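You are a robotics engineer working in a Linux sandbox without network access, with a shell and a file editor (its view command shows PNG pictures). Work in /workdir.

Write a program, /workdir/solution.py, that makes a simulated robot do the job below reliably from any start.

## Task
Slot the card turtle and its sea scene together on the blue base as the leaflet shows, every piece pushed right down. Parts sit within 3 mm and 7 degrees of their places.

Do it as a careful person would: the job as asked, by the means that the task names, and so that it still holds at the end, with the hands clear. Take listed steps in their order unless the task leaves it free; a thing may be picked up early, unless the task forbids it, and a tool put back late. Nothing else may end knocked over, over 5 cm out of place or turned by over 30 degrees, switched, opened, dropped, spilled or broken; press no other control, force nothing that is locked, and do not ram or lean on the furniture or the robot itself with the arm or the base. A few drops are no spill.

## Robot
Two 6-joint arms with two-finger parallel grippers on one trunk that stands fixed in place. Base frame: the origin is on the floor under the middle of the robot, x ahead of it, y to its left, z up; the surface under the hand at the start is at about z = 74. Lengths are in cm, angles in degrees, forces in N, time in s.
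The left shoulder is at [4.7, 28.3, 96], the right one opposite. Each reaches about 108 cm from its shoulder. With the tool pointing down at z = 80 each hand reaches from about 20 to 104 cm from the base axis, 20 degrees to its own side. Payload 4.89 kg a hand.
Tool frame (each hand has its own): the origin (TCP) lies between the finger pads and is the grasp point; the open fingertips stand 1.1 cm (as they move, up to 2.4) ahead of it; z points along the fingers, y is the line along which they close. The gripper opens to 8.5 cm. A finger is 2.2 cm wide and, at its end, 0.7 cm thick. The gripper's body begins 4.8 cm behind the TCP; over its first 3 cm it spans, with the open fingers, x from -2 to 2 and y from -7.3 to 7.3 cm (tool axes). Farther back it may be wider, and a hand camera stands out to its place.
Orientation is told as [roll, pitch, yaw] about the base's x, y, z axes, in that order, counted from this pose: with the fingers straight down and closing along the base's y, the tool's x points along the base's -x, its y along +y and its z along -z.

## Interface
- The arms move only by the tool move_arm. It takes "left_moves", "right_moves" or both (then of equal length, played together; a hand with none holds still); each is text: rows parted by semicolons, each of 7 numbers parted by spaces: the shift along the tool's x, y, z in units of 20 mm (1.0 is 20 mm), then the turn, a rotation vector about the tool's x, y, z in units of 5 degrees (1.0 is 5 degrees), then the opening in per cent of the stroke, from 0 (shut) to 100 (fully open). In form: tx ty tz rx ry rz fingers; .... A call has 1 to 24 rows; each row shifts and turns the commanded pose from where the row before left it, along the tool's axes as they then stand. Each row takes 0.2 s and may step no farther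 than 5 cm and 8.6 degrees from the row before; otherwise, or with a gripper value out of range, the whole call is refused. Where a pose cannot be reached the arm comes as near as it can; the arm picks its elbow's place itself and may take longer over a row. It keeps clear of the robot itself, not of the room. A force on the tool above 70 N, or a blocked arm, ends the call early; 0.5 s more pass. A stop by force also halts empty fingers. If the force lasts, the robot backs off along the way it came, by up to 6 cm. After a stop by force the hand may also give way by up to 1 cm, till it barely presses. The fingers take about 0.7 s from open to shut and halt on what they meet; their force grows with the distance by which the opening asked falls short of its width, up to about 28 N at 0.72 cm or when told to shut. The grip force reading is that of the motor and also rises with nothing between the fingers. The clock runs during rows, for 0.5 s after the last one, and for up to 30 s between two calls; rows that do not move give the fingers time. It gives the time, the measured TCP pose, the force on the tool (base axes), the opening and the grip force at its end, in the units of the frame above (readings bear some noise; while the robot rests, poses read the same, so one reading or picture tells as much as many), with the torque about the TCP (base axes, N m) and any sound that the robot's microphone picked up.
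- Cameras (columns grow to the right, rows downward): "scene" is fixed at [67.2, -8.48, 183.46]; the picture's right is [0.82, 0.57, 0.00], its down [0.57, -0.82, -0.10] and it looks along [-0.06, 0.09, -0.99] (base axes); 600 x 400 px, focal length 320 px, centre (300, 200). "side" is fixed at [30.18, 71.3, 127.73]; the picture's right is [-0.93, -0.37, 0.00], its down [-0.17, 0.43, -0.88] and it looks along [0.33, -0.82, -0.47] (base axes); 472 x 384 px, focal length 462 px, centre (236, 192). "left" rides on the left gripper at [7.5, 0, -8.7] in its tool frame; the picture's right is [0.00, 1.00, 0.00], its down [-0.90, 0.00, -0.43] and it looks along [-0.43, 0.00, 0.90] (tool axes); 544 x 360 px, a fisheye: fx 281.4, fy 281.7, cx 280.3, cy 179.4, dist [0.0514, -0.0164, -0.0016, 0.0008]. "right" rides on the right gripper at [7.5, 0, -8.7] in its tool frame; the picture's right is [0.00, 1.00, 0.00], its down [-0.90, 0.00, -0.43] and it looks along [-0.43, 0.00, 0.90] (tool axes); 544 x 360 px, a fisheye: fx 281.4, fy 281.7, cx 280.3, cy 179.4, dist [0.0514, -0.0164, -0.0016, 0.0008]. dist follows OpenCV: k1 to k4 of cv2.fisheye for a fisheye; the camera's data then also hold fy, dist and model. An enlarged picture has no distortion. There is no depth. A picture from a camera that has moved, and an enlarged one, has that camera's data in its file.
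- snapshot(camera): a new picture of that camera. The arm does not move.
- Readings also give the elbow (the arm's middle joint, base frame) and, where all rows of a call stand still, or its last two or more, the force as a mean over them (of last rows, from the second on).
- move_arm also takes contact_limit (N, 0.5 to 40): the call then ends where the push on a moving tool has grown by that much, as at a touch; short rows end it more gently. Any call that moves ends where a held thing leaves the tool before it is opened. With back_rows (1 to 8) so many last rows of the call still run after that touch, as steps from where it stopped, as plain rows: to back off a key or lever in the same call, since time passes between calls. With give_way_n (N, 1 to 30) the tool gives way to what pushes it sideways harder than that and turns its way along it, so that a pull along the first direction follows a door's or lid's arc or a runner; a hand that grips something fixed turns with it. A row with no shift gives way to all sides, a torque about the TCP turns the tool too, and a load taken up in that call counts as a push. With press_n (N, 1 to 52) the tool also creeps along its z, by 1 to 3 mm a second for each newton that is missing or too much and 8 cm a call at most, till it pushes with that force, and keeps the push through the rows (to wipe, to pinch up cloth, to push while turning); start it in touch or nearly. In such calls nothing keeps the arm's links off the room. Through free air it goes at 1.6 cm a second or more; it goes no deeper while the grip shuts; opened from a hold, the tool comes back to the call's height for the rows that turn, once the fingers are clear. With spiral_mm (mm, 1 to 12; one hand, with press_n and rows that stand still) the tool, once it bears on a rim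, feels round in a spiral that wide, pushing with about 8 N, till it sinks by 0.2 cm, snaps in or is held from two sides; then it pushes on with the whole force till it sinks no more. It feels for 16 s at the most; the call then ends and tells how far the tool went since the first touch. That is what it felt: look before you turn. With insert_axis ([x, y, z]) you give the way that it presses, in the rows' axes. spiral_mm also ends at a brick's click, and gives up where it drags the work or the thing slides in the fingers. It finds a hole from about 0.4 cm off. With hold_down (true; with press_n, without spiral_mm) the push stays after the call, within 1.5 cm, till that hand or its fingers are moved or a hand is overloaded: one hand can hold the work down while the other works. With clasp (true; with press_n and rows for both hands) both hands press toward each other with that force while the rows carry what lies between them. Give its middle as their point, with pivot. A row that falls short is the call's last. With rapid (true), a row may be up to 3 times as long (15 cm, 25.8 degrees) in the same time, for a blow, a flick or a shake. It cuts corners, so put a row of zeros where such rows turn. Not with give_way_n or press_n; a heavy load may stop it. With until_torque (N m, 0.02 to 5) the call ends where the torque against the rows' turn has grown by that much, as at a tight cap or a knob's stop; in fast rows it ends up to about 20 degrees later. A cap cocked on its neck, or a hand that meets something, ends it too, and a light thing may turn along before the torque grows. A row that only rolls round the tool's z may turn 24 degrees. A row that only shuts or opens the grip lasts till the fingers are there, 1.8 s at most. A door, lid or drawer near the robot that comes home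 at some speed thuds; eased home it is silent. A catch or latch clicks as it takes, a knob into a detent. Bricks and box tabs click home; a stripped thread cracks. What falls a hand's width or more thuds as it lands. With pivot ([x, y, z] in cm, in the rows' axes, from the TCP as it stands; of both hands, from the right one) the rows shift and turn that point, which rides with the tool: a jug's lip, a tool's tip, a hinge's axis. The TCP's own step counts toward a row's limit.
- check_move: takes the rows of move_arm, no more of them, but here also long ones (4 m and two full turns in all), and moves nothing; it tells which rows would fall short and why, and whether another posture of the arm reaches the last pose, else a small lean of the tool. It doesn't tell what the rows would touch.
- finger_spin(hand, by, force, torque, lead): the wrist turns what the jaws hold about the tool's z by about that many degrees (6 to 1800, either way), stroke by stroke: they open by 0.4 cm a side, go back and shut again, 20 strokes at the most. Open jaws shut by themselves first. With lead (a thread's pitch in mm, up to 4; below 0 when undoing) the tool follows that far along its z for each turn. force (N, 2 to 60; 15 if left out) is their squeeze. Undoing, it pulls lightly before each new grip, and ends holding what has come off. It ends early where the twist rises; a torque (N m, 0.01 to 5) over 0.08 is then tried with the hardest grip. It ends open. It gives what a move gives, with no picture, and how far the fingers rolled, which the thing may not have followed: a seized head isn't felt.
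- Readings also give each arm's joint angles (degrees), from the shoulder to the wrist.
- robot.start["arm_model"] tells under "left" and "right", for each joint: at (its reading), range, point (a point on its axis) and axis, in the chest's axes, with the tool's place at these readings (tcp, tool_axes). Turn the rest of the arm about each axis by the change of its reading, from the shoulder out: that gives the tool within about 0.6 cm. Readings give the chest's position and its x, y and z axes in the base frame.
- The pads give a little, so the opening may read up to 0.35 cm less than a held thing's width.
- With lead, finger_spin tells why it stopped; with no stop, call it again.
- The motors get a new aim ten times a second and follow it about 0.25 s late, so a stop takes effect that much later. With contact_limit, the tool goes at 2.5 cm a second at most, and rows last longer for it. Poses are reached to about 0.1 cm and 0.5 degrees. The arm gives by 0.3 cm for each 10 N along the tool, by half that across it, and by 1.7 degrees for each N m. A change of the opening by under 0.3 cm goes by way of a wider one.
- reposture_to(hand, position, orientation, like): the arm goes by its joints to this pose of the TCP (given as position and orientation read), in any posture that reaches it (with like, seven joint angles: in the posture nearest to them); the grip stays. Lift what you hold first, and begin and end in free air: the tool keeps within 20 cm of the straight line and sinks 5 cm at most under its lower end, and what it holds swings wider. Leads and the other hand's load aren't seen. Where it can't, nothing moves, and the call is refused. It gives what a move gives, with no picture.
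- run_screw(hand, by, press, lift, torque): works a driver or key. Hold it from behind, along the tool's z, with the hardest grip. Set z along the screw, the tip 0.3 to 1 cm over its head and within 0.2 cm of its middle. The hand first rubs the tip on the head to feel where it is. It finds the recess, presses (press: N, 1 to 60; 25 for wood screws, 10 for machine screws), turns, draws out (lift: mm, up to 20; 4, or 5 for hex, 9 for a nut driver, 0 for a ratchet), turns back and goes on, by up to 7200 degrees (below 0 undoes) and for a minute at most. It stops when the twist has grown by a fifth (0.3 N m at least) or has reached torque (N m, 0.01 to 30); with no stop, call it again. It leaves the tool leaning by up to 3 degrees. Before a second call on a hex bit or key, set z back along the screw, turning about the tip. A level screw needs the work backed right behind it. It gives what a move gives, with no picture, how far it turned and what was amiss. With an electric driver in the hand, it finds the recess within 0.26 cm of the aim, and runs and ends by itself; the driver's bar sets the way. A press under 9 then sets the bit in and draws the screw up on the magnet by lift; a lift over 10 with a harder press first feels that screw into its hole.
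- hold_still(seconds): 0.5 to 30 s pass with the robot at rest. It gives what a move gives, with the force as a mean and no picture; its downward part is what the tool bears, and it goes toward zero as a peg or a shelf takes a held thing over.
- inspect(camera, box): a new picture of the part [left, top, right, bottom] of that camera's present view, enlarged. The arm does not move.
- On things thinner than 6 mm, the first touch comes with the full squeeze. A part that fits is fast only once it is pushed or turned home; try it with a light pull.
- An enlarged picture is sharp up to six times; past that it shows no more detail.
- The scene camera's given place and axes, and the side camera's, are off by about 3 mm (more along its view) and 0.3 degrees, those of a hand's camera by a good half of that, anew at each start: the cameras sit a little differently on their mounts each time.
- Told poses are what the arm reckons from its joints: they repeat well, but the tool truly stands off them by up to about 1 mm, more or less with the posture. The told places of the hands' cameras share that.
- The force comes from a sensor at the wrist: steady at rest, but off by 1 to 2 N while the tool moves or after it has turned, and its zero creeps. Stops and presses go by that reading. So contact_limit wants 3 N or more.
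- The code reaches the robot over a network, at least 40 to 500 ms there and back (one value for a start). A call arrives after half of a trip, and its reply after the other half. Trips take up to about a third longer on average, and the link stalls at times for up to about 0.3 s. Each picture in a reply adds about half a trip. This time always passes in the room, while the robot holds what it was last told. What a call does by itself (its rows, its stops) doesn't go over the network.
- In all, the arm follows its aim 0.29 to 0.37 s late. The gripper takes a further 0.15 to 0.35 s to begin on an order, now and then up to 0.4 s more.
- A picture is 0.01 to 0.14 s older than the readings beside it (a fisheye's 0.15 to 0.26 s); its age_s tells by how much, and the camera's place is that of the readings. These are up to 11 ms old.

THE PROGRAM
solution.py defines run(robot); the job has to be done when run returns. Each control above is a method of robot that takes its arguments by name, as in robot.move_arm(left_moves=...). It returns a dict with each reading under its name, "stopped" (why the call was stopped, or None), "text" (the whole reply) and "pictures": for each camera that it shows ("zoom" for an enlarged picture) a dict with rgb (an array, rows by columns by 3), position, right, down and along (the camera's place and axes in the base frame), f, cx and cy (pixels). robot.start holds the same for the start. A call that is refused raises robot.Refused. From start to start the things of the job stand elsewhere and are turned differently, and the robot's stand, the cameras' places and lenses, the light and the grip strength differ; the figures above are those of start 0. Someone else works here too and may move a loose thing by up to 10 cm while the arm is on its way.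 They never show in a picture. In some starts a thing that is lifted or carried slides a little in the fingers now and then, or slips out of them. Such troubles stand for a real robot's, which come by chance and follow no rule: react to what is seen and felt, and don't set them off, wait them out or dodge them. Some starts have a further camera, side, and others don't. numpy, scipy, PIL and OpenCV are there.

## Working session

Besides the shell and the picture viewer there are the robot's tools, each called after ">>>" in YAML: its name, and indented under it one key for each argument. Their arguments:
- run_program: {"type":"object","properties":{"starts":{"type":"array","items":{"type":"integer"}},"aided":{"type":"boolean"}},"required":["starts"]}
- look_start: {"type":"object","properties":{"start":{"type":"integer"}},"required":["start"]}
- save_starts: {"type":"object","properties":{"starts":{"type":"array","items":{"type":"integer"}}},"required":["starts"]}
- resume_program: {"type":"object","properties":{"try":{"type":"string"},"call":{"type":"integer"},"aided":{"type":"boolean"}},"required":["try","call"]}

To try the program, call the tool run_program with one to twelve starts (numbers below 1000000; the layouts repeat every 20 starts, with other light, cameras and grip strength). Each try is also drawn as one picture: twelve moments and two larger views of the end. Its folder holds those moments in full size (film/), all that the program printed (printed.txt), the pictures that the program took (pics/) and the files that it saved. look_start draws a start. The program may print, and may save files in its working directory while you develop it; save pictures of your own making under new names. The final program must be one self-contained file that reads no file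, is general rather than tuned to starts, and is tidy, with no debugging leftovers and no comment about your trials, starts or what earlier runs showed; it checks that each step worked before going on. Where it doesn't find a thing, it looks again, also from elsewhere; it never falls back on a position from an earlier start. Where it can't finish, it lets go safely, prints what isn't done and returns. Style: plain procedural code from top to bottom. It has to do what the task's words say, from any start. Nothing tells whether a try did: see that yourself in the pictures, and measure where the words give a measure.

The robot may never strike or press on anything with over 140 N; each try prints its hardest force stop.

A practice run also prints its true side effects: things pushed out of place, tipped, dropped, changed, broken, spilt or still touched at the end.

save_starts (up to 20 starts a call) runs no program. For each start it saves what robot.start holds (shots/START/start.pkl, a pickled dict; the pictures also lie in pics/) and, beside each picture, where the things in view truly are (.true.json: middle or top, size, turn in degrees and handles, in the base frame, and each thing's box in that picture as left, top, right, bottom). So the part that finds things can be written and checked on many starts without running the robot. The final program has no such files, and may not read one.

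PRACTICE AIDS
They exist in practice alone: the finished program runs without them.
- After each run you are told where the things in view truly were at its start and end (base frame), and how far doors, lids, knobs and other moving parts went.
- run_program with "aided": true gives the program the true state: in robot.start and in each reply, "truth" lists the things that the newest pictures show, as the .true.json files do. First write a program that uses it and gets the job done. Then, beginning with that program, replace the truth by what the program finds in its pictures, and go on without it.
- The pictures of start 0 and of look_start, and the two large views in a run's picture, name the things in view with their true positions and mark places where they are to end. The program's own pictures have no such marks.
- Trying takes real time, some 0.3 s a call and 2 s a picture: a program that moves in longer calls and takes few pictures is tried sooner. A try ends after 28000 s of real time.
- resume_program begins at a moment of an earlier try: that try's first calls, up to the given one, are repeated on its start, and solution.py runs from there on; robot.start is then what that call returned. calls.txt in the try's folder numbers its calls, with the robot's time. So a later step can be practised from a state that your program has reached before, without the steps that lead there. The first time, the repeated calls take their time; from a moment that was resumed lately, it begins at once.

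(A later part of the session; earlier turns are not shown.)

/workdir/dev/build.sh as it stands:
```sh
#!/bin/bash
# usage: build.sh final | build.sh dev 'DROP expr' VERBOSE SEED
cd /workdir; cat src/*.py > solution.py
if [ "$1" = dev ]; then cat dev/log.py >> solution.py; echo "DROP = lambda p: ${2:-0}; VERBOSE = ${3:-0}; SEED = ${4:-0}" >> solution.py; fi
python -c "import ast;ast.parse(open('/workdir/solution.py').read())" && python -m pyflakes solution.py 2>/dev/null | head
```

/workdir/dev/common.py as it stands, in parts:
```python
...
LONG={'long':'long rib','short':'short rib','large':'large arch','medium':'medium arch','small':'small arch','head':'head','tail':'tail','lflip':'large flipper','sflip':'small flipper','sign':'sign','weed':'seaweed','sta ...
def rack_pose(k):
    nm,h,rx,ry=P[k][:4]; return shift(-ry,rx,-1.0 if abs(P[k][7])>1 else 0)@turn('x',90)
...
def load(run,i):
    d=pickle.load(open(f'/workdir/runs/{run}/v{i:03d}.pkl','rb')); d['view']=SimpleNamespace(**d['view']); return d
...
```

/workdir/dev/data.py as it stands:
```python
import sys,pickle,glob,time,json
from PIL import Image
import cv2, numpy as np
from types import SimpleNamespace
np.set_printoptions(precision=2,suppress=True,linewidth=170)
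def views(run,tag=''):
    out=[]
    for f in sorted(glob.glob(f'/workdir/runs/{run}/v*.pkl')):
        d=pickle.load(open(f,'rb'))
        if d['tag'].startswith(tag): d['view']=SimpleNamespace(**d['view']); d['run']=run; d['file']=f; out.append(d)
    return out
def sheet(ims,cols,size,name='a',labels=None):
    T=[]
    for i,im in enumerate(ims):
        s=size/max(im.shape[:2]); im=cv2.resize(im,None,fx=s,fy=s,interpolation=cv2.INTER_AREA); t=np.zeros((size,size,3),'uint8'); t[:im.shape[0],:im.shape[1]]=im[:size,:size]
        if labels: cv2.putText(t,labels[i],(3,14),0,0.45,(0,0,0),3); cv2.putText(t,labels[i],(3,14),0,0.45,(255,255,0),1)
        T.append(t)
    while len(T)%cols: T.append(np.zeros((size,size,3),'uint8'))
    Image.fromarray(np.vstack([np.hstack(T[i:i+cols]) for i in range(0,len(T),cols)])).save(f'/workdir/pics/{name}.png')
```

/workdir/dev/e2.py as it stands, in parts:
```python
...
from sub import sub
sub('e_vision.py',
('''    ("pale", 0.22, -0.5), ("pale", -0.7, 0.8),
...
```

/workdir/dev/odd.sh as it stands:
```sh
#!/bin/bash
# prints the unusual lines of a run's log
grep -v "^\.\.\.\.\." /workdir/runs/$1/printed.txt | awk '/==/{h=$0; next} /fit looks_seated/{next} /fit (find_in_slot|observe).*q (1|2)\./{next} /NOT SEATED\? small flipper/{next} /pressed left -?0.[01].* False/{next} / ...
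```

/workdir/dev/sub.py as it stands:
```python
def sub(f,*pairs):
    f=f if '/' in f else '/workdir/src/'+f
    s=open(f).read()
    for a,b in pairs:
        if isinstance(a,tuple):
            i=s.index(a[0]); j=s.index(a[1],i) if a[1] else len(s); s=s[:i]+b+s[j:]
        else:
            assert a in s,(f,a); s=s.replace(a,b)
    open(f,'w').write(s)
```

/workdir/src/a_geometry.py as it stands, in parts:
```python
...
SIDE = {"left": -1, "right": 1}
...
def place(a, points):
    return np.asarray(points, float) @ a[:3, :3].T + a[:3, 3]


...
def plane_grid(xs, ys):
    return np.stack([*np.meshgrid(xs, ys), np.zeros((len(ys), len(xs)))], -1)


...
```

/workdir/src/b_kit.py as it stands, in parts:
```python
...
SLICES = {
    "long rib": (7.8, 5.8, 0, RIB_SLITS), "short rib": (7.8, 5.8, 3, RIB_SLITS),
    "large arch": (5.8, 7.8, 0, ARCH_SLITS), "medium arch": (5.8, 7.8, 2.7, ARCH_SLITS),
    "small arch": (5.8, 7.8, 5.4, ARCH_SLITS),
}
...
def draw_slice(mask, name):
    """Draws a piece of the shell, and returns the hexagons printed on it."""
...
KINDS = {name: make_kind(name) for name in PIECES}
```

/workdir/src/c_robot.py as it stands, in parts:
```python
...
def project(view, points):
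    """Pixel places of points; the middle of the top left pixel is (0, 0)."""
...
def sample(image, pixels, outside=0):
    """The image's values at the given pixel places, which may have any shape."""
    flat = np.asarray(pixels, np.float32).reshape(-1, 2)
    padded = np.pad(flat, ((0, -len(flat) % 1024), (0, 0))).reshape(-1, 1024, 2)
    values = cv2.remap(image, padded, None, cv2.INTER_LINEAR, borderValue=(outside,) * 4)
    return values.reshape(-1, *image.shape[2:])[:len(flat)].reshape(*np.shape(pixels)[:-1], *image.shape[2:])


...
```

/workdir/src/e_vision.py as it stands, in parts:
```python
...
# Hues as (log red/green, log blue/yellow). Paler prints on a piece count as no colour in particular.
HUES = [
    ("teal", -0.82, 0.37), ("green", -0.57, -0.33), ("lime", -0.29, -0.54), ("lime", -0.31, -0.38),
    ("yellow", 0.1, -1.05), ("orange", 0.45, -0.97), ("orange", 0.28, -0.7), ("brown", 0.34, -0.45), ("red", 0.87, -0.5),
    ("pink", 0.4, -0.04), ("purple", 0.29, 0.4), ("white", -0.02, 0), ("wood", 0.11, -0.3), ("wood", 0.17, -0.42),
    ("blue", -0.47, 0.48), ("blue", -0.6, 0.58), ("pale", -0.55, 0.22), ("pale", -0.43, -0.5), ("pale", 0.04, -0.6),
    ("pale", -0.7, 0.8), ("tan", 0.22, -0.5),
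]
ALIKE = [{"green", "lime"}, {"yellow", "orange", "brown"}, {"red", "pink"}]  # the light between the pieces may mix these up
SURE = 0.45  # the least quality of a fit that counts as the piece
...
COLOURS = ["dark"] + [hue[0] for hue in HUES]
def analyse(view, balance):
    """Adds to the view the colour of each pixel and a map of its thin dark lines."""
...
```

View /tmp/a.png

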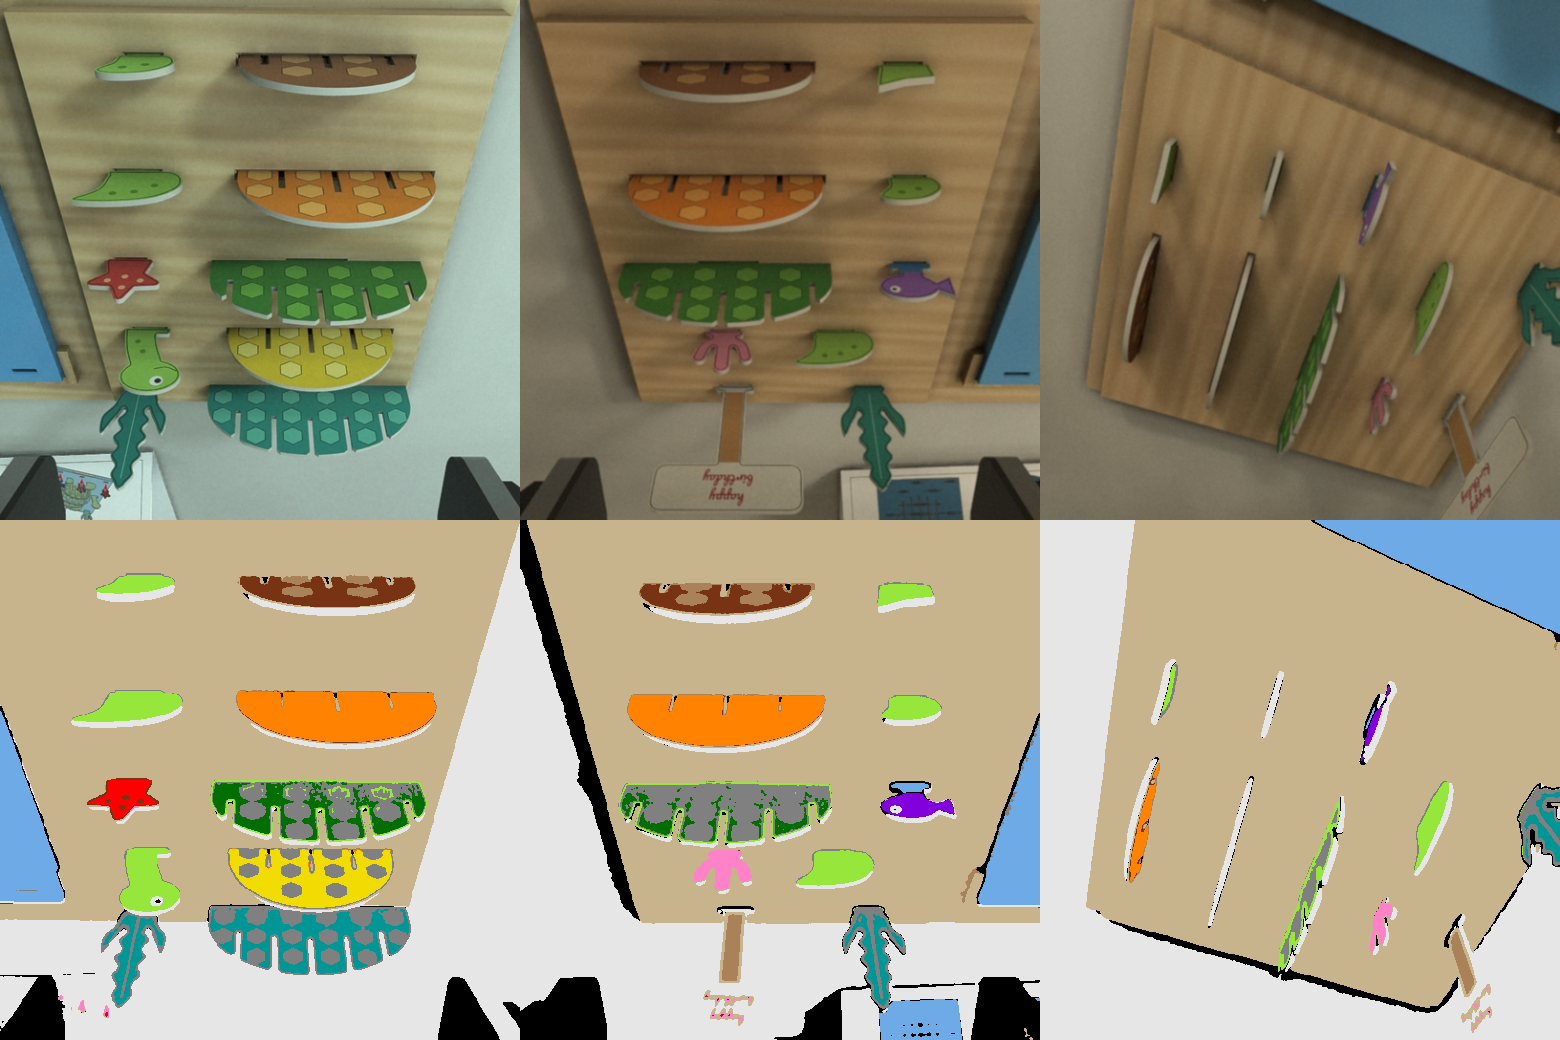

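```bash
cd /workdir && cat > /tmp/hue.py <<'EOF'
exec(open('/workdir/dev/common.py').read())
import glob,os
from multiprocessing import Pool
def one(run):
    out=[]
    try:
        for i in range(12,19):
            d=load(run,i)
            if d['tag']!='survey': continue
            v=d['view']; bal=d['balance']
            sm=cv2.GaussianBlur(np.float32(v.rgb),(0,0),0.9)
            analyse(v,bal)
            for k,p in enumerate(P):
                if p[1]!=d['hand']: continue
                kind=KINDS[LONG[p[0]]]; T=rack_pose(k)
                centre=place(T,kind.middle); pix=project(v,centre)
                if abs(centre[1]-(-10,0,10)[i%3])>6: continue
                sets={kind.name:kind.paints[-1].inside}
                if kind.name in SLICES:
                    hx=draw_slice(np.zeros((425,501),np.uint8),kind.name); sets[kind.name+' hex']=np.array([[*(h[:6].mean(0)+o),0] for h in hx for o in ((0,0),(.3,0),(-.3,0))])
                for nm,pts in sets.items():
                    w=place(T,pts+(0,0,0.15)); w=w[w[:,2]>1.0]
                    px=project(v,w); c=sample(sm,px); lab=v.colour[np.int32(px[:,1].round()).clip(0,543),np.int32(px[:,0].round()).clip(0,543)]
                    out.append((run,d['hand'],nm,np.median(c,0),bal,np.mean(np.array(COLOURS)[lab]==kind.colour)))
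            g=plane_grid(SIDE[d['hand']]*np.arange(19,39,1.),np.arange(-13,-11,.5)).reshape(-1,3)
            if i%3==0: out.append((run,d['hand'],'wood',np.median(sample(sm,project(v,g)),0),bal,1))
    except Exception as e: print(run,e)
    return out
runs=[os.path.basename(r) for r in sorted(glob.glob('/workdir/runs/0[123]*_start*')) if os.path.basename(r)[:3] in ('015','016','025','028','032')]
R=sum(Pool(8).map(one,runs),[]); pickle.dump(R,open('/tmp/hue.pkl','wb'))
np.set_printoptions(precision=2,suppress=True,linewidth=200)
for nm in sorted({r[2] for r in R}):
    rows=[r for r in R if r[2]==nm]; L=np.log(np.array([r[3]*r[4] for r in rows])+8); a=L[:,0]-L[:,1]; b=L[:,2]-L[:,:2].mean(1); f=np.array([r[5] for r in rows])
    w=np.argsort(f)[:3]
    print('%-16s n%3d a %s b %s lev %s frac %s'%(nm,len(rows),np.percentile(a,[0,5,50,95,100]),np.percentile(b,[0,5,50,95,100]),np.percentile(L.mean(1),[5,50,95]),np.percentile(f,[0,5,50])),'' if 'hex' in nm else [rows[j][0][-2:]+rows[j][1][0] for j in w])
EOF
nproc; python /tmp/hue.py
```

```text
2
coral            n104 a [0.33 0.35 0.38 0.4  0.41] b [-0.1  -0.09 -0.06 -0.03 -0.01] lev [4.69 4.81 4.89] frac [0.69 1.   1.  ] ['37r', '58r', '56r']
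fish             n 52 a [0.25 0.26 0.27 0.29 0.3 ] b [0.36 0.38 0.4  0.42 0.43] lev [4.65 4.76 4.89] frac [0.92 0.92 0.94] ['20r', '41r', '58r']
head             n104 a [-0.3  -0.29 -0.28 -0.26 -0.25] b [-0.6  -0.59 -0.54 -0.51 -0.49] lev [4.77 4.85 4.93] frac [0.94 0.94 0.95] ['10l', '17l', '28l']
large arch       n104 a [0.02 0.06 0.09 0.11 0.12] b [-1.11 -1.11 -1.01 -0.97 -0.94] lev [4.78 4.87 4.95] frac [0.89 0.93 0.98] ['37l', '55l', '31l']
large arch hex   n104 a [-0.06  0.02  0.04  0.06  0.08] b [-0.61 -0.6  -0.54 -0.51 -0.47] lev [5.   5.09 5.17] frac [0. 0. 0.] 
large flipper    n209 a [-0.31 -0.3  -0.28 -0.26  0.  ] b [-0.62 -0.61 -0.55 -0.52  0.  ] lev [4.61 4.75 4.9 ] frac [0.   0.98 1.  ] ['37l', '31l', '62r']
long rib         n 52 a [-0.81 -0.79 -0.77 -0.76 -0.75] b [0.29 0.3  0.33 0.35 0.36] lev [4.49 4.58 4.64] frac [0.84 0.85 0.89] ['36l', '46l', '51l']
long rib hex     n 52 a [-0.61 -0.6  -0.59 -0.57 -0.57] b [0.17 0.17 0.21 0.24 0.24] lev [4.8  4.88 4.93] frac [0. 0. 0.] 
medium arch      n209 a [0.   0.41 0.46 0.5  0.51] b [-1.13 -1.07 -0.98 -0.92  0.  ] lev [4.44 4.65 4.83] frac [0.   0.95 1.  ] ['37r', '37l', '48r']
medium arch hex  n209 a [0.   0.23 0.27 0.31 0.32] b [-0.8  -0.76 -0.7  -0.65  0.  ] lev [4.69 4.89 5.06] frac [0.   0.79 1.  ] 
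seaweed          n104 a [-0.79 -0.78 -0.75 -0.73 -0.71] b [0.26 0.29 0.32 0.34 0.36] lev [4.38 4.5  4.6 ] frac [0.54 0.58 0.67] ['35l', '25r', '37l']
short rib        n104 a [-0.55 -0.54 -0.52 -0.5  -0.5 ] b [-0.45 -0.42 -0.37 -0.34 -0.32] lev [4.13 4.32 4.48] frac [0.39 0.67 0.95] ['57r', '52l', '25r']
short rib hex    n104 a [-0.45 -0.43 -0.42 -0.41 -0.4 ] b [-0.61 -0.59 -0.53 -0.49 -0.47] lev [4.42 4.59 4.76] frac [0. 0. 0.] 
sign             n 52 a [0.19 0.2  0.22 0.23 0.24] b [-0.53 -0.51 -0.47 -0.44 -0.44] lev [4.64 4.74 4.81] frac [0. 0. 0.] ['10r', '11r', '14r']
small arch       n105 a [0.   0.3  0.32 0.35 0.36] b [-0.55 -0.51 -0.45 -0.42  0.  ] lev [4.25 4.51 4.69] frac [0.   0.9  0.96] ['37r', '37l', '48r']
small arch hex   n105 a [0.   0.18 0.22 0.24 0.26] b [-0.57 -0.53 -0.48 -0.45  0.  ] lev [4.55 4.81 4.97] frac [0. 0. 0.] 
small flipper    n157 a [-0.3  -0.29 -0.28 -0.26  0.  ] b [-0.63 -0.6  -0.54 -0.51  0.  ] lev [4.58 4.76 4.93] frac [0.   0.97 1.  ] ['37l', '37r', '24l']
starfish         n 52 a [0.77 0.78 0.83 0.88 0.9 ] b [-0.57 -0.54 -0.49 -0.46 -0.44] lev [4.43 4.53 4.63] frac [0.71 0.74 0.83] ['38l', '55l', '45l']
tail             n 52 a [-0.3  -0.3  -0.29 -0.27  0.  ] b [-0.62 -0.6  -0.54 -0.51  0.  ] lev [4.51 4.74 4.9 ] frac [0. 1. 1.] ['37r', '58r', '14r']
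wood             n105 a [0.   0.08 0.11 0.13 0.14] b [-0.34 -0.34 -0.3  -0.26  0.  ] lev [4.76 4.95 5.12] frac [1. 1. 1.] ['10l', '10r', '11l']
```

>>> save_starts:
  starts: [61,57]

```text
shots/61: start.pkl, pics/000_scene.true.json, pics/000_right.true.json, pics/000_left.true.json, pics/000_side.true.json
shots/57: start.pkl, pics/000_scene.true.json, pics/000_right.true.json, pics/000_left.true.json, pics/000_side.true.json
```

```bash
cd /workdir && cat > /tmp/e.py <<'EOF'
exec(open('/workdir/dev/sub.py').read())
sub('e_vision.py',
(('HUES = [','ALIKE ='),'''HUES = [
    ("teal", -0.79, 0.34), ("green", -0.53, -0.36), ("green", -0.45, -0.53), ("lime", -0.29, -0.54), ("lime", -0.31, -0.38),
    ("yellow", 0.1, -1.05), ("orange", 0.45, -0.97), ("orange", 0.28, -0.7), ("brown", 0.34, -0.45), ("red", 0.87, -0.5),
    ("pink", 0.4, -0.04), ("purple", 0.29, 0.4), ("white", -0.02, 0), ("wood", 0.11, -0.3), ("wood", 0.17, -0.42),
    ("blue", -0.47, 0.48), ("blue", -0.6, 0.58), ("pale", -0.55, 0.22), ("pale", 0.04, -0.6), ("pale", -0.7, 0.8),
    ("tan", 0.22, -0.5),
]
'''))
EOF
python /tmp/e.py; python dev/resume.py '
        hand = "left"; start = shift(-9.8, 0.05, 0.3 + fingertip(SHUT)) @ pointing_down(90)
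        def rep(tag):
            r = job.reading; print(tag, r["t"], r["left_wrist_force"], tool(job, hand)[:3, 3], (r["stopped"] or "")[:20])
        print(gap(start, hand_boxes(SHUT), obstacles(job, but=piece)), in_reach(job, hand, start))
        travel(job, hand, shift(0, 0, 8) @ start, SHUT); drive(job, hand, [shift(0, 0, 0.6) @ start], step=0.5, contact_limit=5); rep("above")
        drive(job, hand, [shift(0, 0, -0.5) @ start], step=0.12, contact_limit=4); rep("felt")
        drive(job, hand, [shift(0, 0, -0.05) @ aim(job, hand)]); rep("pressed")
        for i in range(3): drive(job, hand, [shift(-1, 0, 0) @ aim(job, hand)], step=0.3, contact_limit=8); rep("drag")
        move(job, hand, shift(0, 0, 8) @ aim(job, hand), step=1.5); piece.last = np.array([-11., 0]); hunt(job, piece, False); plan_pick(job, piece)
        raise TimeoutError' 0 032_start61:54
```

```text
032_start61 ['287', '570.5', 's', 'inspect'] build hunt search_around 570.3
```

>>> resume_program:
  try: "032_start61"
  call: 287

```text
start 61: the program ran to its end; ended at 638 s after 32 calls; force stops 0; side effects: none; picture: runs/034_start61/film.png
truly, at the start (base frame, cm): long shell rib middle [70.6, 34.9, 79.2], turned -90.0 degrees; short shell rib middle [59.0, 34.7, 78.9], turned -90.0 degrees; short shell rib middle [59.0, -30.7, 78.9], turned -90.0 degrees; large shell arch middle [64.8, 34.7, 78.7], turned -90.0 degrees; medium shell arch middle [53.2, 35.3, 78.5], turned -90.0 degrees; medium shell arch middle [53.2, -30.3, 78.5], turned -90.0 degrees; small shell arch middle [47.4, 34.3, 78.0], turned -90.0 degrees; small shell arch middle [47.4, -29.9, 78.0], turned -90.0 degrees; turtle head middle [64.8, 23.7, 78.9], turned -90.0 degrees; turtle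 tail middle [47.4, -21.3, 77.4], turned -90.0 degrees; large flipper middle [53.2, 24.0, 77.6], turned -90.0 degrees; large flipper middle [64.8, -23.5, 77.6], turned -90.0 degrees; small flipper middle [47.4, 25.3, 77.2], turned -90.0 degrees; small flipper middle [53.2, -20.0, 77.2], turned -90.0 degrees; seaweed frond middle [70.6, 21.7, 80.7], turned -90.0 degrees; seaweed frond middle [70.6, -20.3, 80.7], turned -90.0 degrees
truly, at the end (base frame, cm): long shell rib middle [58.9, 2.0, 79.2], turned -91.0 degrees; short shell rib middle [55.9, 2.0, 78.9], turned -91.0 degrees; short shell rib middle [61.9, 2.0, 78.9], turned -91.0 degrees; large shell arch middle [58.9, 2.0, 79.7], turned 180.0 degrees; medium shell arch middle [59.0, 4.7, 79.5], turned -180.0 degrees; medium shell arch middle [58.9, -0.7, 79.5], turned -180.0 degrees; small shell arch middle [59.1, 12.0, 76.4], turned -1.0 degrees; small shell arch middle [47.4, -29.9, 78.0], turned -90.0 degrees; turtle head middle [64.8, 23.7, 78.9], turned -90.0 degrees; turtle tail middle [47.4, -21.3, 77.4], turned -90.0 degrees; large flipper middle [53.2, 24.0, 77.6], turned -90.0 degrees; large flipper middle [64.8, -23.5, 77.6], turned -90.0 degrees; small flipper middle [47.4, 25.3, 77.2], turned -90.0 degrees; small flipper middle [53.2, -20.0, 77.2], turned -90.0 degrees; seaweed frond middle [70.6, 21.7, 80.7], turned -90.0 degrees; seaweed frond middle [70.6, -20.3, 80.7], turned -90.0 degrees
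................................................................................................................................................................................................................................................................................................................................................................................................................................................................................................................................................................................................................................................................................................................................................................................................................................................................................................................................................................................................................................................................................................................................................................................................................................................................................................................................................................................................................................................................................................................................................................................................................................................................................................................................................................................................................................................................................................................................................................................................................................................................................................................................................................................................................................................................................................................................................................................................................................................................................................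...................................................................................................
```

```bash
cd /workdir; d=$(ls -d runs/*_start61 | tail -1); echo $d; grep -v "^\.\.\.\.\." $d/printed.txt | cut -c1-250; for s in 49 52 53 54 55 56 58 59 60 62; do echo "#### $s"; dev/odd.sh 032_start$s 150 | grep -v " base \[\|dropped on purpose\| meet \| took \|handed over\|drv \|^All\|^real" | awk '/search/{l=$0; n++; next} {if(l){print "(" n ")" l; l=""; n=0} print}' | sed 's/ u\[[^]]*\]//; s/ tip .*//; s/stop \[.*it sank.*/spiral ok/' ; done > /tmp/odd.txt; wc /tmp/odd.txt
```

```text
runs/034_start61
0.7500000000000008 True
above 583.5 [0.5, -0.1, 0.0] [-9.81  0.09  3.26] 
felt 585.9 [-0.4, 0.3, 1.3] [-9.83  0.06  2.65] stopped in row 9 (le
pressed 586.9 [-0.5, 0.1, 0.2] [-9.83  0.06  2.65] 
drag 588.5 [-0.3, -1.3, 2.4] [-10.86   0.13   2.64] 
drag 590.1 [0.0, 0.2, 0.6] [-11.49   0.02   2.65] stopped in row 4 (le
drag 591.4 [0.2, 0.1, 0.7] [-11.69   0.1    2.66] stopped in row 3 (le
 610   search [-11.   0.   1.] v2 q 1.07 s 0.87 mid [-10.02   0.2    0.09] at [-7.32  0.13  0.09] u[ 0.03  1.   -0.  ] n[-0.  0.  1.] []
 638   search [-10.02   0.2    0.09] v6 q 1.79 s 1.50 mid [-9.99  0.16  0.16] at [-7.3   0.1   0.16] u[ 0.02  1.   -0.  ] n[-0.  0.  1.] []
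 638   plan None
TIME CAP
  255  2736 13579 /tmp/odd.txt
```

```bash
cd /workdir && python dev/resume.py '
        hand = "left"; start = shift(-9.8, 0.05, 0.3 + fingertip(SHUT)) @ pointing_down(90)
        def rep(tag):
            r = job.reading; print(tag, r["t"], r["left_wrist_force"], r["left_moment"], tool(job, hand)[:3, 3], (r["stopped"] or "")[:20])
        travel(job, hand, shift(0, 0, 8) @ start, SHUT); drive(job, hand, [shift(0, 0, 0.6) @ start], step=0.5, contact_limit=5); rep("above")
        drive(job, hand, [shift(0, 0, -0.5) @ start], step=0.12, contact_limit=4); rep("felt")
        for i in range(6): drive(job, hand, [shift(-0.5, 0, 0) @ aim(job, hand)], step=0.15, press_n=2); rep("drag")
        for i in range(2): drive(job, hand, [shift(0, 2, 0) @ aim(job, hand)], step=0.2, press_n=2); rep("drag y")
        move(job, hand, shift(0, 0, 8) @ aim(job, hand), step=1.5); piece.last = np.array([-11., 0]); hunt(job, piece, False); plan_pick(job, piece)
        raise TimeoutError' 0 032_start61:54; cat /tmp/odd.txt
```

```text
032_start61 ['287', '570.5', 's', 'inspect'] build hunt search_around 570.3
#### 49
 446 == small arch [5.4 0. ] v39 real 1116
 484 pressed left 2.69 False [ 0.11 0.04 -2.69 -0.01 -0.33 0.13]
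 522 pressed left 2.67 True [-0.28 -0.59 -2.67 -1.18 -0.15 0.23]
 526 off ['build', 'insert'] right [ 5.99 -0.88 14.51] [ 0.04 -0.31 0.46 1.3 0.1 0.2 ]
 540 spiral ok
 540 pressed left -0.16 True [ 0.02 -0.08 0.17 -0.69 -0.37 0.52]
 839 == seaweed [-10.8 10.1] v68 real 2056
 862 DROP [-18.17 11.34 13.38]
(2) 932 search [-18.02 16.98 -0.8 ] v76 q 1.94 s 1.44 mid [-17.99 16.95 -0.82] n[ 0.01 -0.26 -0.97] []
 932 plan left cost 3.98 width 4.8 depth 0.80 lean 15
1065 == coral [ 0.4 -10.1] v82 real 2436
1093 DROP [ 1.34 -8.67 7.9 ]
(4)1214 search [ 1.05 -8.52 2.72] v96 q 1.85 s 0.47 mid [ 0.89 -8.53 2.53] n[-0.01 -1. 0 ] []
1214 plan right cost 0.80 width 0.3 depth 1.40 lean 0
1286 == fish [ 10.6 -10.1] v102 real 2784
1352 NOT SEATED? tail
1356 NOT SEATED? tail
#### 52
 82 == short rib [0. 3.] v18 real 348
 135 DROP [-32.65 1.03 10.08]
(2) 212 search [-32.74 0.95 3.58] v26 q 0.78 s 0.19 mid [-32.7 0.96 3.48] n[ 0. -1. 0.01] []
 212 plan left cost 0.09 width 0.3 depth 3.40 lean 0
 302 == short rib [ 0. -3.] v32 real 787
 328 DROP [21.26 -2.91 10.48]
(2) 400 search [20.72 -2.57 3.35] v40 q 1.02 s 0.28 mid [20.77 -2.65 3.43] n[0 -1. 0.05] []
 400 plan right cost 0.19 width 0.3 depth 2.90 lean 3
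 651 == small arch [5.4 0. ] v55 real 1457
 674 stop ['build', 'insert', 'travel'] right stopped in row 2 (right hand): the held thing left the tool [ 33.5 -11.67 9.33] 0.0
small arch: the right hand stopped in row 2 (right hand): the held thing left the tool; the commanded pose is now the measured one
(2) 744 search [ 32.04 -11.6 2.03] v63 q 1.03 s 0.23 mid [ 31.99 -11.59 2.14] n[ 0. -1. 0.03] []
 744 plan right cost 0.79 width 0.3 depth 2.40 lean 7
1086 == seaweed [-10.8 10.1] v88 real 2271
1110 DROP [-10.85 10.11 13.38]
(2)1190 search [-10.8 10.17 4.31] v96 q 1.30 s 0.32 mid [-10.82 10.16 4.29] n[-0.01 -1. 0. ] []
1314 == fish [ 10.6 -10.1] v106 real 2675
1379 NOT SEATED? seaweed
1384 NOT SEATED? seaweed
1388 NOT SEATED? seaweed
1388 == seaweed [10.8 10.1] v115 real 2787
(2)1446 search [10.82 10.43 4.26] v122 q 1.49 s 0.39 mid [10.78 10.42 4.24] n[ 0. -1. 0.05] []
1446 plan right cost 0.39 width 0.3 depth 3.40 lean 3
1446 straighten
#### 53
 82 == short rib [0. 3.] v18 real 313
 137 stop ['build', 'insert', 'travel'] left stopped in row 8 (left hand): the held thing left the tool [-10.82 3.01 9.99] 0.0
short rib: the left hand stopped in row 8 (left hand): the held thing left the tool; the commanded pose is now the measured one
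(2) 199 search [-29.32 4.77 3.14] v26 q 1.40 s 0.74 mid [-29.31 4.74 3.13] n[-0.07 0.86 -0.51] []
 199 plan left cost 2.07 width 0.3 depth 1.40 lean 12
 294 == short rib [ 0. -3.] v32 real 746
 318 DROP [33.19 -1.03 10.47]
(2) 392 search [32.73 2.15 0.05] v40 q 1.63 s 1.44 mid [32.73 2.15 0.12] n[0 0 -1.] []
 392 plan right cost 4.06 width 5.4 depth 0.15 lean 0
 560 == medium arch [-2.7 0. ] v46 real 1246
 583 DROP [-25.37 -4.79 16.94]
(2) 645 search [-27.4 -4.31 4.95] v54 q 1.42 s 0.34 mid [-27.4 -4.25 4.96] n[-0.37 -0.93 0 ] []
 645 plan left cost 0.72 width 0.3 depth 2.90 lean 21
 826 == small arch [5.4 0. ] v63 real 1737
 851 DROP [13.78 -2.51 13.49]
(2) 922 search [16.71 -4.23 0.07] v71 q 1.93 s 1.65 mid [16.68 -4.23 0.11] n[ 0. 0 -1.] []
 922 plan right cost 4.68 width 5.2 depth 0.15 lean 0
1012 pressed left 2.99 False [-0.07 0.04 -2.94 -0.08 -1.54 0.43]
1012 fit observe small arch [ 0.39 -0.37 0. 0 0 4.11] q 0.68 s 0.41 v73
1025 pressed left -0.09 True [ 0.01 0.01 0.09 0.09 -0.14 -0.06]
1317 == seaweed [-10.8 10.1] v98 real 2615
1339 DROP [-11.34 10.19 13.43]
(2)1407 search [-7.1 10.23 2.68] v106 q 1.14 s 0.29 mid [-7.02 10.26 2.54] n[ 0.02 -1. 0.01] []
1407 plan left cost 3.98 width 0.3 depth 3.40 lean 9
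1497 == seaweed [10.8 10.1] v109 real 2921
1525 off ['build', 'insert', 'travel'] right [10.93 10.18 14.49] [-0.12 0.1 0.07 -0.3 -1.7 0 ]
1533 pressed left 4.37 False [ 0.62 -0.1 -4.37 0.45 0.7 0.27]
1537 off ['build', 'insert'] right [10.83 10.1 11.38] [-0.35 0.15 0.64 -0.35 -1.13 -0.12]
1541 pressed left 0.00 True [-0.01 -0.03 0 -0.05 -0.23 -0.12]
1624 == fish [ 10.6 -10.1] v120 real 3184
1648 DROP [13.99 -7.3 8.15]
(2)1718 search [15.47 -7.35 1.44] v128 q 1.83 s 0.49 mid [15.45 -7.29 1.29] n[ 0.02 -1. 0. ] []
1718 plan right cost 1.59 width 0.3 depth 2.90 lean 40
1775 NOT SEATED? head
1789 NOT SEATED? sign
1799 NOT SEATED? head
1803 NOT SEATED? head
1811 NOT SEATED? sign
1816 NOT SEATED? sign
1816 == head [-10.1 0. ] v139 real 3438
(2)1872 search [-10.45 0.25 2.57] v146 q 1.85 s 0.52 mid [-10.63 0.27 2.63] n[ 0. -1. 0.09] []
1872 plan left cost 0.11 width 0.3 depth 3.40 lean 5
1872 straighten
(2)1944 search [-10.59 -0.04 2.61] v154 q 1.84 s 0.46 mid [-10.6 -0.02 2.65] n[ 0.01 -1. 0. ] []
1944 == sign [ 0. 10.1] v155 real 3586
(2)1982 search [ 3.07 14.74 -0.76] v159 q 1.91 s 1.37 mid [ 3.14 14.65 -0.64] n[ 0. -0.22 -0.97] []
1982 plan left cost 4.12 width 1.8 depth 0.30 lean 13
sign: the right hand has no clear way
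#### 54
 294 == medium arch [2.7 0. ] v33 real 885
 326 pressed left 0.67 False [ 0.02 -0.03 -0.67 0.21 0.08 -0.11]
 386 == small arch [5.4 0. ] v40 real 1119
 407 DROP [16.11 -3.57 13.24]
(2) 468 search [15.35 -4.79 2.63] v48 q 1.13 s 0.32 mid [15.34 -4.82 2.7 ] n[ 0.82 -0.57 0 ] []
 468 plan right cost 0.81 width 0.3 depth 2.40 lean 0
 661 == large flipper [-4.6 -7.3] v64 real 1709
 680 DROP [-12.85 -6.66 7.93]
(2) 739 search [-12.28 -6.7 2.24] v72 q 1.99 s 0.53 mid [-12.29 -6.66 2.21] n[ 0.01 -1. 0. ] []
 739 plan left cost 0.32 width 0.3 depth 2.90 lean 0
 772 == small flipper [ 5. -7.3] v75 real 1899
 794 DROP [ 1.06 -8.69 7.07]
(2) 855 search [ 3.09 -8.76 1.18] v83 q 1.91 s 0.50 mid [ 3.12 -8.72 1.24] n[-0.01 -1. 0.01] []
 855 plan right cost 5.12 width 0.3 depth 1.40 lean 19
1025 == coral [ 0.4 -10.1] v95 real 2358
1053 fit observe coral [-0.06 0 0. 0. 0 -0.75] q 0.60 s 0.26 v96
1094 == fish [ 10.6 -10.1] v101 real 2526
1115 DROP [13.58 -7.73 8.08]
(2)1176 search [13.14 -7.91 2.54] v109 q 1.79 s 0.50 mid [13.07 -7.71 2.29] n[ 0. -1. 0.02] []
1176 plan right cost 0.24 width 0.3 depth 2.90 lean 1
1232 NOT SEATED? tail
#### 55
 302 == medium arch [2.7 0. ] v33 real 839
 324 DROP [11.57 -2.84 16.86]
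(2) 385 search [15.15 -3.73 0.15] v41 q 1.97 s 1.69 mid [15.13 -3.73 0.16] n[ 0. 0. -1.] []
 385 plan right cost 4.30 width 6.4 depth 0.15 lean 0
 475 == small arch [-5.4 0. ] v44 real 1179
 497 stop ['build', 'insert', 'travel'] left stopped in row 8 (left hand): the held thing left the tool [-19.05 -5.65 12.8 ] 0.0
small arch: the left hand stopped in row 8 (left hand): the held thing left the tool; the commanded pose is now the measured one
(2) 550 search [-29.1 -10.4 2.47] v52 q 1.47 s 0.37 mid [-29.11 -10.45 2.68] n[-0.2 0.98 0 ] []
 550 plan left cost 0.76 width 0.3 depth 2.40 lean 0
 607 == small arch [5.4 0. ] v55 real 1400
 629 DROP [ 31.64 -10.8 11.55]
(2) 694 search [ 30.22 -10.87 2.52] v63 q 1.53 s 0.36 mid [ 30.25 -10.86 2.7 ] n[-0.09 1. 0. ] []
 694 plan right cost 0.77 width 0.3 depth 2.40 lean 0
 801 == tail [9.6 0. ] v69 real 1746
 823 DROP [11.09 -1.25 11.31]
(2) 887 search [11.42 -1.14 1.8 ] v77 q 1.92 s 0.50 mid [11.23 -1.23 1.91] n[0 -1. 0.02] []
 887 plan right cost 0.65 width 0.3 depth 1.90 lean 1
1047 == small flipper [ 5. -7.3] v90 real 2190
1068 DROP [-13.89 -8.74 7. ]
(2)1130 search [-15.56 -8.81 0.76] v98 q 1.85 s 0.49 mid [-15.57 -8.77 0.69] n[ 0.01 -1. 0.03] []
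1130 plan left cost 1.51 width 0.3 depth 1.90 lean 31
1173 == sign [ 0. 10.1] v101 real 2406
1177 off ['build', 'find_in_slot', 'travel'] right [32.97 5.57 34.04] [ 14.52 9.21 -5.81 -6.88 1.68 -17.8 ]
Looking from elsewhere: the right hand did not get there
1243 == seaweed [10.8 10.1] v107 real 2551
1264 DROP [17.06 10.93 13.47]
(2)1329 search [10.13 8.63 0.18] v115 q 1.82 s 1.57 mid [10.15 8.66 0.14] n[0. 0. 1.] []
1329 plan right cost 4.13 width 4.8 depth 0.15 lean 0
1405 == coral [ 0.4 -10.1] v118 real 2860
1428 DROP [33.79 -5.24 8. ]
(2)1496 search [33.26 -5.17 2.55] v126 q 1.82 s 0.47 mid [33.3 -5.17 2.54] n[ 0. -1. 0.01] []
1496 plan right cost 0.33 width 0.3 depth 3.40 lean 0
1575 == fish [ 10.6 -10.1] v132 real 3135
1597 DROP [12.16 -9.06 8.09]
(2)1661 search [11.8 -6.26 -0.04] v140 q 1.98 s 1.70 mid [11.61 -6.46 0.16] n[ 0. 0 1.] []
1661 plan right cost 4.28 width 4.9 depth 0.15 lean 0
1715 stop ['build', 'insert', 'travel'] left stopped in row 1 (left hand): the held thing left the tool [ 10.16 -10.1 8.08] 0.0
fish: it is not in the left hand
1733 base None
1743 base None
(2)1785 search [ 11.74 -12.38 -0.32] v149 q 1.91 s 1.60 mid [ 11.71 -12.5 -0.36] n[-0.02 0.38 -0.92] []
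1785 plan right cost 4.26 width 4.5 depth 0.19 lean 22
#### 56
 151 == long rib [0. 0.] v21 real 439
 175 DROP [-17.84 6.1 16.77]
(2) 239 search [-16.59 6.17 6.44] v29 q 1.28 s 0.34 mid [-16.59 6.13 6.43] n[0 1. -0.01] []
 239 plan left cost 0.60 width 0.3 depth 3.40 lean 31
 327 == large arch [0. 0.] v35 real 804
 352 DROP [-6.91 2.32 17.28]
(2) 415 search [-9.37 0.2 2.24] v43 q 2.16 s 1.37 mid [-9.37 0.14 2.24] n[ 0.63 -0.1 -0.77] []
 415 plan left cost 3.46 width 0.3 depth 2.40 lean 15
 434 off ['build', 'pick_up'] left [-9.41 -4.84 8.72] [ 0.08 -0.39 0.49 1.7 0.5 0.45]
 472 == medium arch [-2.7 0. ] v46 real 1087
 496 DROP [-12.4 -0.72 16.94]
(2) 559 search [-11.67 -1.89 3.19] v54 q 1.74 s 0.50 mid [-11.65 -1.95 3.21] n[ 0.89 0.46 -0.02] []
 559 plan left cost 0.56 width 0.3 depth 2.90 lean 1
 782 == head [-10.1 0. ] v66 real 1671
 805 DROP [-15.05 2.31 13.52]
(2) 872 search [-18.31 1.69 0.78] v74 q 1.87 s 0.75 mid [-18.28 1.65 0.86] n[-0.01 -0.8 -0.6 ] []
 872 plan left cost 4.05 width 0.3 depth 1.90 lean 24
1005 == large flipper [-4.6 7.3] v80 real 2076
1031 DROP [ 0.3 7.02 10.45]
(2)1101 search [0.21 6.96 2.25] v88 q 1.83 s 0.47 mid [0.17 7.04 2.15] n[0 -1. 0.02] []
1101 plan left cost 4.29 width 0.3 depth 1.40 lean 30
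1230 == small flipper [ 5. -7.3] v98 real 2440
1252 DROP [-22.84 -8.67 7.08]
(2)1318 search [-21.06 -8.69 1.16] v106 q 1.94 s 0.51 mid [-21.06 -8.74 1.28] n[-0.02 -1. 0.02] []
1318 plan left cost 4.19 width 0.3 depth 2.40 lean 4
1587 == fish [ 10.6 -10.1] v124 real 3057
1651 NOT SEATED? tail
#### 58
 308 == medium arch [2.7 0. ] v33 real 877
 330 DROP [25.61 -4.59 16.92]
(2) 393 search [26.96 -5.16 3.14] v41 q 1.67 s 0.45 mid [26.97 -5.15 3.18] n[0.29 0.96 0.01] []
 393 plan right cost 0.51 width 0.3 depth 2.90 lean 0
 503 == small arch [5.4 0. ] v47 real 1262
 526 DROP [22.81 -7.91 11.37]
(2) 593 search [21.64 -7.27 2.47] v55 q 1.45 s 0.44 mid [21.67 -7.22 2.69] n[0.56 0.83 0. ] []
 593 plan right cost 0.88 width 0.3 depth 1.90 lean 0
1052 == fish [ 10.6 -10.1] v92 real 2411
1074 DROP [13.21 -8.05 8.15]
(2)1139 search [12.85 -8.87 3.08] v100 q 1.78 s 0.49 mid [12.7 -8.28 2.26] n[ 0. -1. 0.02] []
1139 plan right cost 0.24 width 0.3 depth 2.90 lean 1
#### 59
 188 == short rib [ 0. -3.] v24 real 563
 216 fit observe short rib [ 0.09 -0.43 0 0 0. 0.6 ] q 0.89 s 0.57 v25
 223 pressed left 0.88 False [-0.09 0 -0.88 -0.28 -0.01 -0.18]
 233 spiral ok
 233 pressed left -0.10 True [ 0.03 -0.01 0.1 0.62 0.49 -0.18]
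 286 == medium arch [-2.7 0. ] v32 real 830
 308 DROP [-25.04 -3.64 16.85]
(2) 367 search [-23.98 -4.04 5.04] v40 q 1.46 s 0.35 mid [-23.96 -4.03 5.07] n[0.45 0.89 0.01] []
 367 plan left cost 0.78 width 0.3 depth 2.90 lean 23
 762 == small flipper [ 5. -7.3] v68 real 1876
 786 DROP [-21.42 -8.66 7.12]
(2) 848 search [-19.51 -8.76 1.16] v76 q 2.07 s 0.54 mid [-19.52 -8.78 1.21] n[-0.05 -1. 0.02] []
 848 plan left cost 4.19 width 0.3 depth 2.40 lean 4
1000 == seaweed [10.8 10.1] v85 real 2316
1022 DROP [14.13 10.48 13.45]
(2)1092 search [16.01 8.24 0. ] v93 q 1.83 s 1.58 mid [15.91 8.23 0.2 ] n[ 0. 0 1.] []
1092 plan right cost 4.08 width 4.8 depth 0.15 lean 0
1160 pressed left 0.93 False [-0.04 0.09 -0.93 -0.12 0.21 0.21]
1169 spiral ok
1169 pressed left 0.04 True [-0.04 0.04 -0.04 0.68 0.17 -0.29]
1250 == fish [ 10.6 -10.1] v104 real 2821
#### 60
 655 == sign [ 0. 10.1] v61 real 1666
 677 DROP [15.93 10.13 15.16]
(2) 739 search [16.9 13.23 0.08] v69 q 2.02 s 1.43 mid [16.86 13.25 0.17] n[-0.13 0.3 0.95] []
 739 plan right cost 3.80 width 1.8 depth 0.80 lean 19
 832 == seaweed [-10.8 10.1] v72 real 2008
 852 DROP [-11.37 10.15 13.27]
(2) 910 search [-8.17 10.19 4.29] v80 q 1.22 s 0.32 mid [-8.16 10.2 4.25] n[ 0. 1. -0.] []
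 910 plan left cost 1.79 width 0.3 depth 3.40 lean 6
1056 == fish [ 10.6 -10.1] v92 real 2465
1109 NOT SEATED? tail
#### 62
 80 == short rib [0. 3.] v18 real 355
 136 DROP [-6.98 3.01 10.02]
(2) 202 search [-6.97 3.07 3.53] v26 q 1.38 s 0.36 mid [-6.98 3.05 3.51] n[ 0.01 -1. 0 ] []
 202 plan left cost 0.09 width 0.3 depth 3.40 lean 0
 239 == long rib [0. 0.] v29 real 663
 262 DROP [-32.45 11.28 16.74]
(2) 329 search [-31.89 15.83 -0.79] v37 q 1.53 s 1.13 mid [-31.92 15.86 -0.75] n[0 0.35 0.94] []
 329 plan left cost 4.40 width 5.9 depth 0.29 lean 21
 567 == medium arch [2.7 0. ] v49 real 1313
 591 DROP [18.21 -3.92 16.9 ]
(2) 656 search [19.61 -2.17 2.05] v57 q 2.04 s 1.43 mid [19.62 -2.18 2.07] n[ 0.1 -0.63 0.77] []
 656 plan right cost 3.15 width 0.3 depth 2.40 lean 15
 763 == small arch [5.4 0. ] v63 real 1672
 813 NOT SEATED? small arch
1237 == fish [ 10.6 -10.1] v101 real 2672
1286 NOT SEATED? head
1299 NOT SEATED? coral
1309 NOT SEATED? head
1313 NOT SEATED? head
1321 == head [-10.1 0. ] v111 real 2808
(2)1375 search [-10.51 0.27 2.51] v118 q 1.83 s 0.51 mid [-10.66 0.27 2.6 ] n[ 0. -1. 0.09] []
1375 plan left cost 0.11 width 0.3 depth 3.40 lean 5
1375 straighten
```

>>> resume_program:
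  try: "032_start61"
  call: 287

```text
start 61: the program ran to its end; ended at 648 s after 36 calls; force stops 0; side effects: none; picture: runs/035_start61/film.png
truly, at the start (base frame, cm): long shell rib middle [70.6, 34.9, 79.2], turned -90.0 degrees; short shell rib middle [59.0, 34.7, 78.9], turned -90.0 degrees; short shell rib middle [59.0, -30.7, 78.9], turned -90.0 degrees; large shell arch middle [64.8, 34.7, 78.7], turned -90.0 degrees; medium shell arch middle [53.2, 35.3, 78.5], turned -90.0 degrees; medium shell arch middle [53.2, -30.3, 78.5], turned -90.0 degrees; small shell arch middle [47.4, 34.3, 78.0], turned -90.0 degrees; small shell arch middle [47.4, -29.9, 78.0], turned -90.0 degrees; turtle head middle [64.8, 23.7, 78.9], turned -90.0 degrees; turtle tail middle [47.4, -21.3, 77.4], turned -90.0 degrees; large flipper middle [53.2, 24.0, 77.6], turned -90.0 degrees; large flipper middle [64.8, -23.5, 77.6], turned -90.0 degrees; small flipper middle [47.4, 25.3, 77.2], turned -90.0 degrees; small flipper middle [53.2, -20.0, 77.2], turned -90.0 degrees; seaweed frond middle [70.6, 21.7, 80.7], turned -90.0 degrees; seaweed frond middle [70.6, -20.3, 80.7], turned -90.0 degrees
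truly, at the end (base frame, cm): long shell rib middle [58.9, 2.0, 79.2], turned -91.0 degrees; short shell rib middle [55.9, 2.0, 78.9], turned -91.0 degrees; short shell rib middle [61.9, 2.0, 78.9], turned -91.0 degrees; large shell arch middle [58.9, 2.0, 79.7], turned 180.0 degrees; medium shell arch middle [59.0, 4.7, 79.5], turned 180.0 degrees; medium shell arch middle [58.9, -0.7, 79.5], turned -180.0 degrees; small shell arch middle [61.3, 12.7, 76.4], turned 0.0 degrees; small shell arch middle [47.4, -29.9, 78.0], turned -90.0 degrees; turtle head middle [64.8, 23.7, 78.9], turned -90.0 degrees; turtle tail middle [47.4, -21.3, 77.4], turned -90.0 degrees; large flipper middle [53.2, 24.0, 77.6], turned -90.0 degrees; large flipper middle [64.8, -23.5, 77.6], turned -90.0 degrees; small flipper middle [47.4, 25.3, 77.2], turned -90.0 degrees; small flipper middle [53.2, -20.0, 77.2], turned -90.0 degrees; seaweed frond middle [70.6, 21.7, 80.7], turned -90.0 degrees; seaweed frond middle [70.6, -20.3, 80.7], turned -90.0 degrees
............................................................................................................................................................................................................................................................................................................................................................................................................................................................................................................................................................................................................................................................................................................................................................................................................................................................................................................................................................................................................................................................................................................................................................................................................................................................................................................................................................................................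.......................................................................................................................................................................................................................................................................................................................................................................................................................................................................................................................................................................................................................................................................................................................................................................................................................................................................................................................................................................................................................................................................................................................................................................................................
```

```bash
cd /workdir; d=$(ls -d runs/*_start61 | tail -1); echo $d; grep -v "^\.\.\.\.\." $d/printed.txt | cut -c1-250
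```

```text
runs/035_start61
above 583.5 [0.6, 0.1, 0.3] [0.01, 0.09, 0.0] [-9.81  0.11  3.43] 
felt 586.3 [0.3, -0.1, 0.1] [0.0, 0.0, 0.0] [-9.82  0.1   2.65] stopped in row 10 (l
drag 587.9 [-0.1, -0.8, 2.4] [-0.06, 0.06, 0.0] [-10.31   0.08   2.66] 
drag 589.5 [0.2, -0.7, 2.8] [-0.08, 0.03, -0.01] [-10.77   0.11   2.65] 
drag 591.1 [0.1, -1.2, 2.2] [0.02, 0.0, 0.01] [-11.26   0.05   2.64] 
drag 592.6 [0.0, 0.0, -0.3] [-0.02, -0.01, 0.01] [-11.73   0.05   2.66] 
drag 594.2 [-0.8, -1.3, 2.4] [0.02, 0.0, 0.0] [-12.18   0.09   2.65] 
drag 595.8 [-0.2, -1.1, 2.8] [-0.01, 0.09, 0.0] [-12.69   0.1    2.64] 
drag y 598.6 [0.0, -0.2, -0.1] [0.03, 0.0, 0.01] [-12.73   2.06   2.67] 
drag y 601.4 [-1.4, -0.3, 2.2] [0.04, 0.01, -0.01] [-12.69   4.01   2.64] 
 620   search [-11.   0.   1.] v2 q 1.04 s 0.85 mid [-10.68   2.36   0.09] at [-7.98  2.34  0.09] u[-0.01 -1.    0.  ] n[ 0. -0. -1.] []
 648   search [-10.68   2.36   0.09] v6 q 1.68 s 1.44 mid [-10.67   2.31   0.15] at [-7.97  2.29  0.15] u[0.01 1.   0.  ] n[-0. -0.  1.] []
 648   plan None
TIME CAP
```

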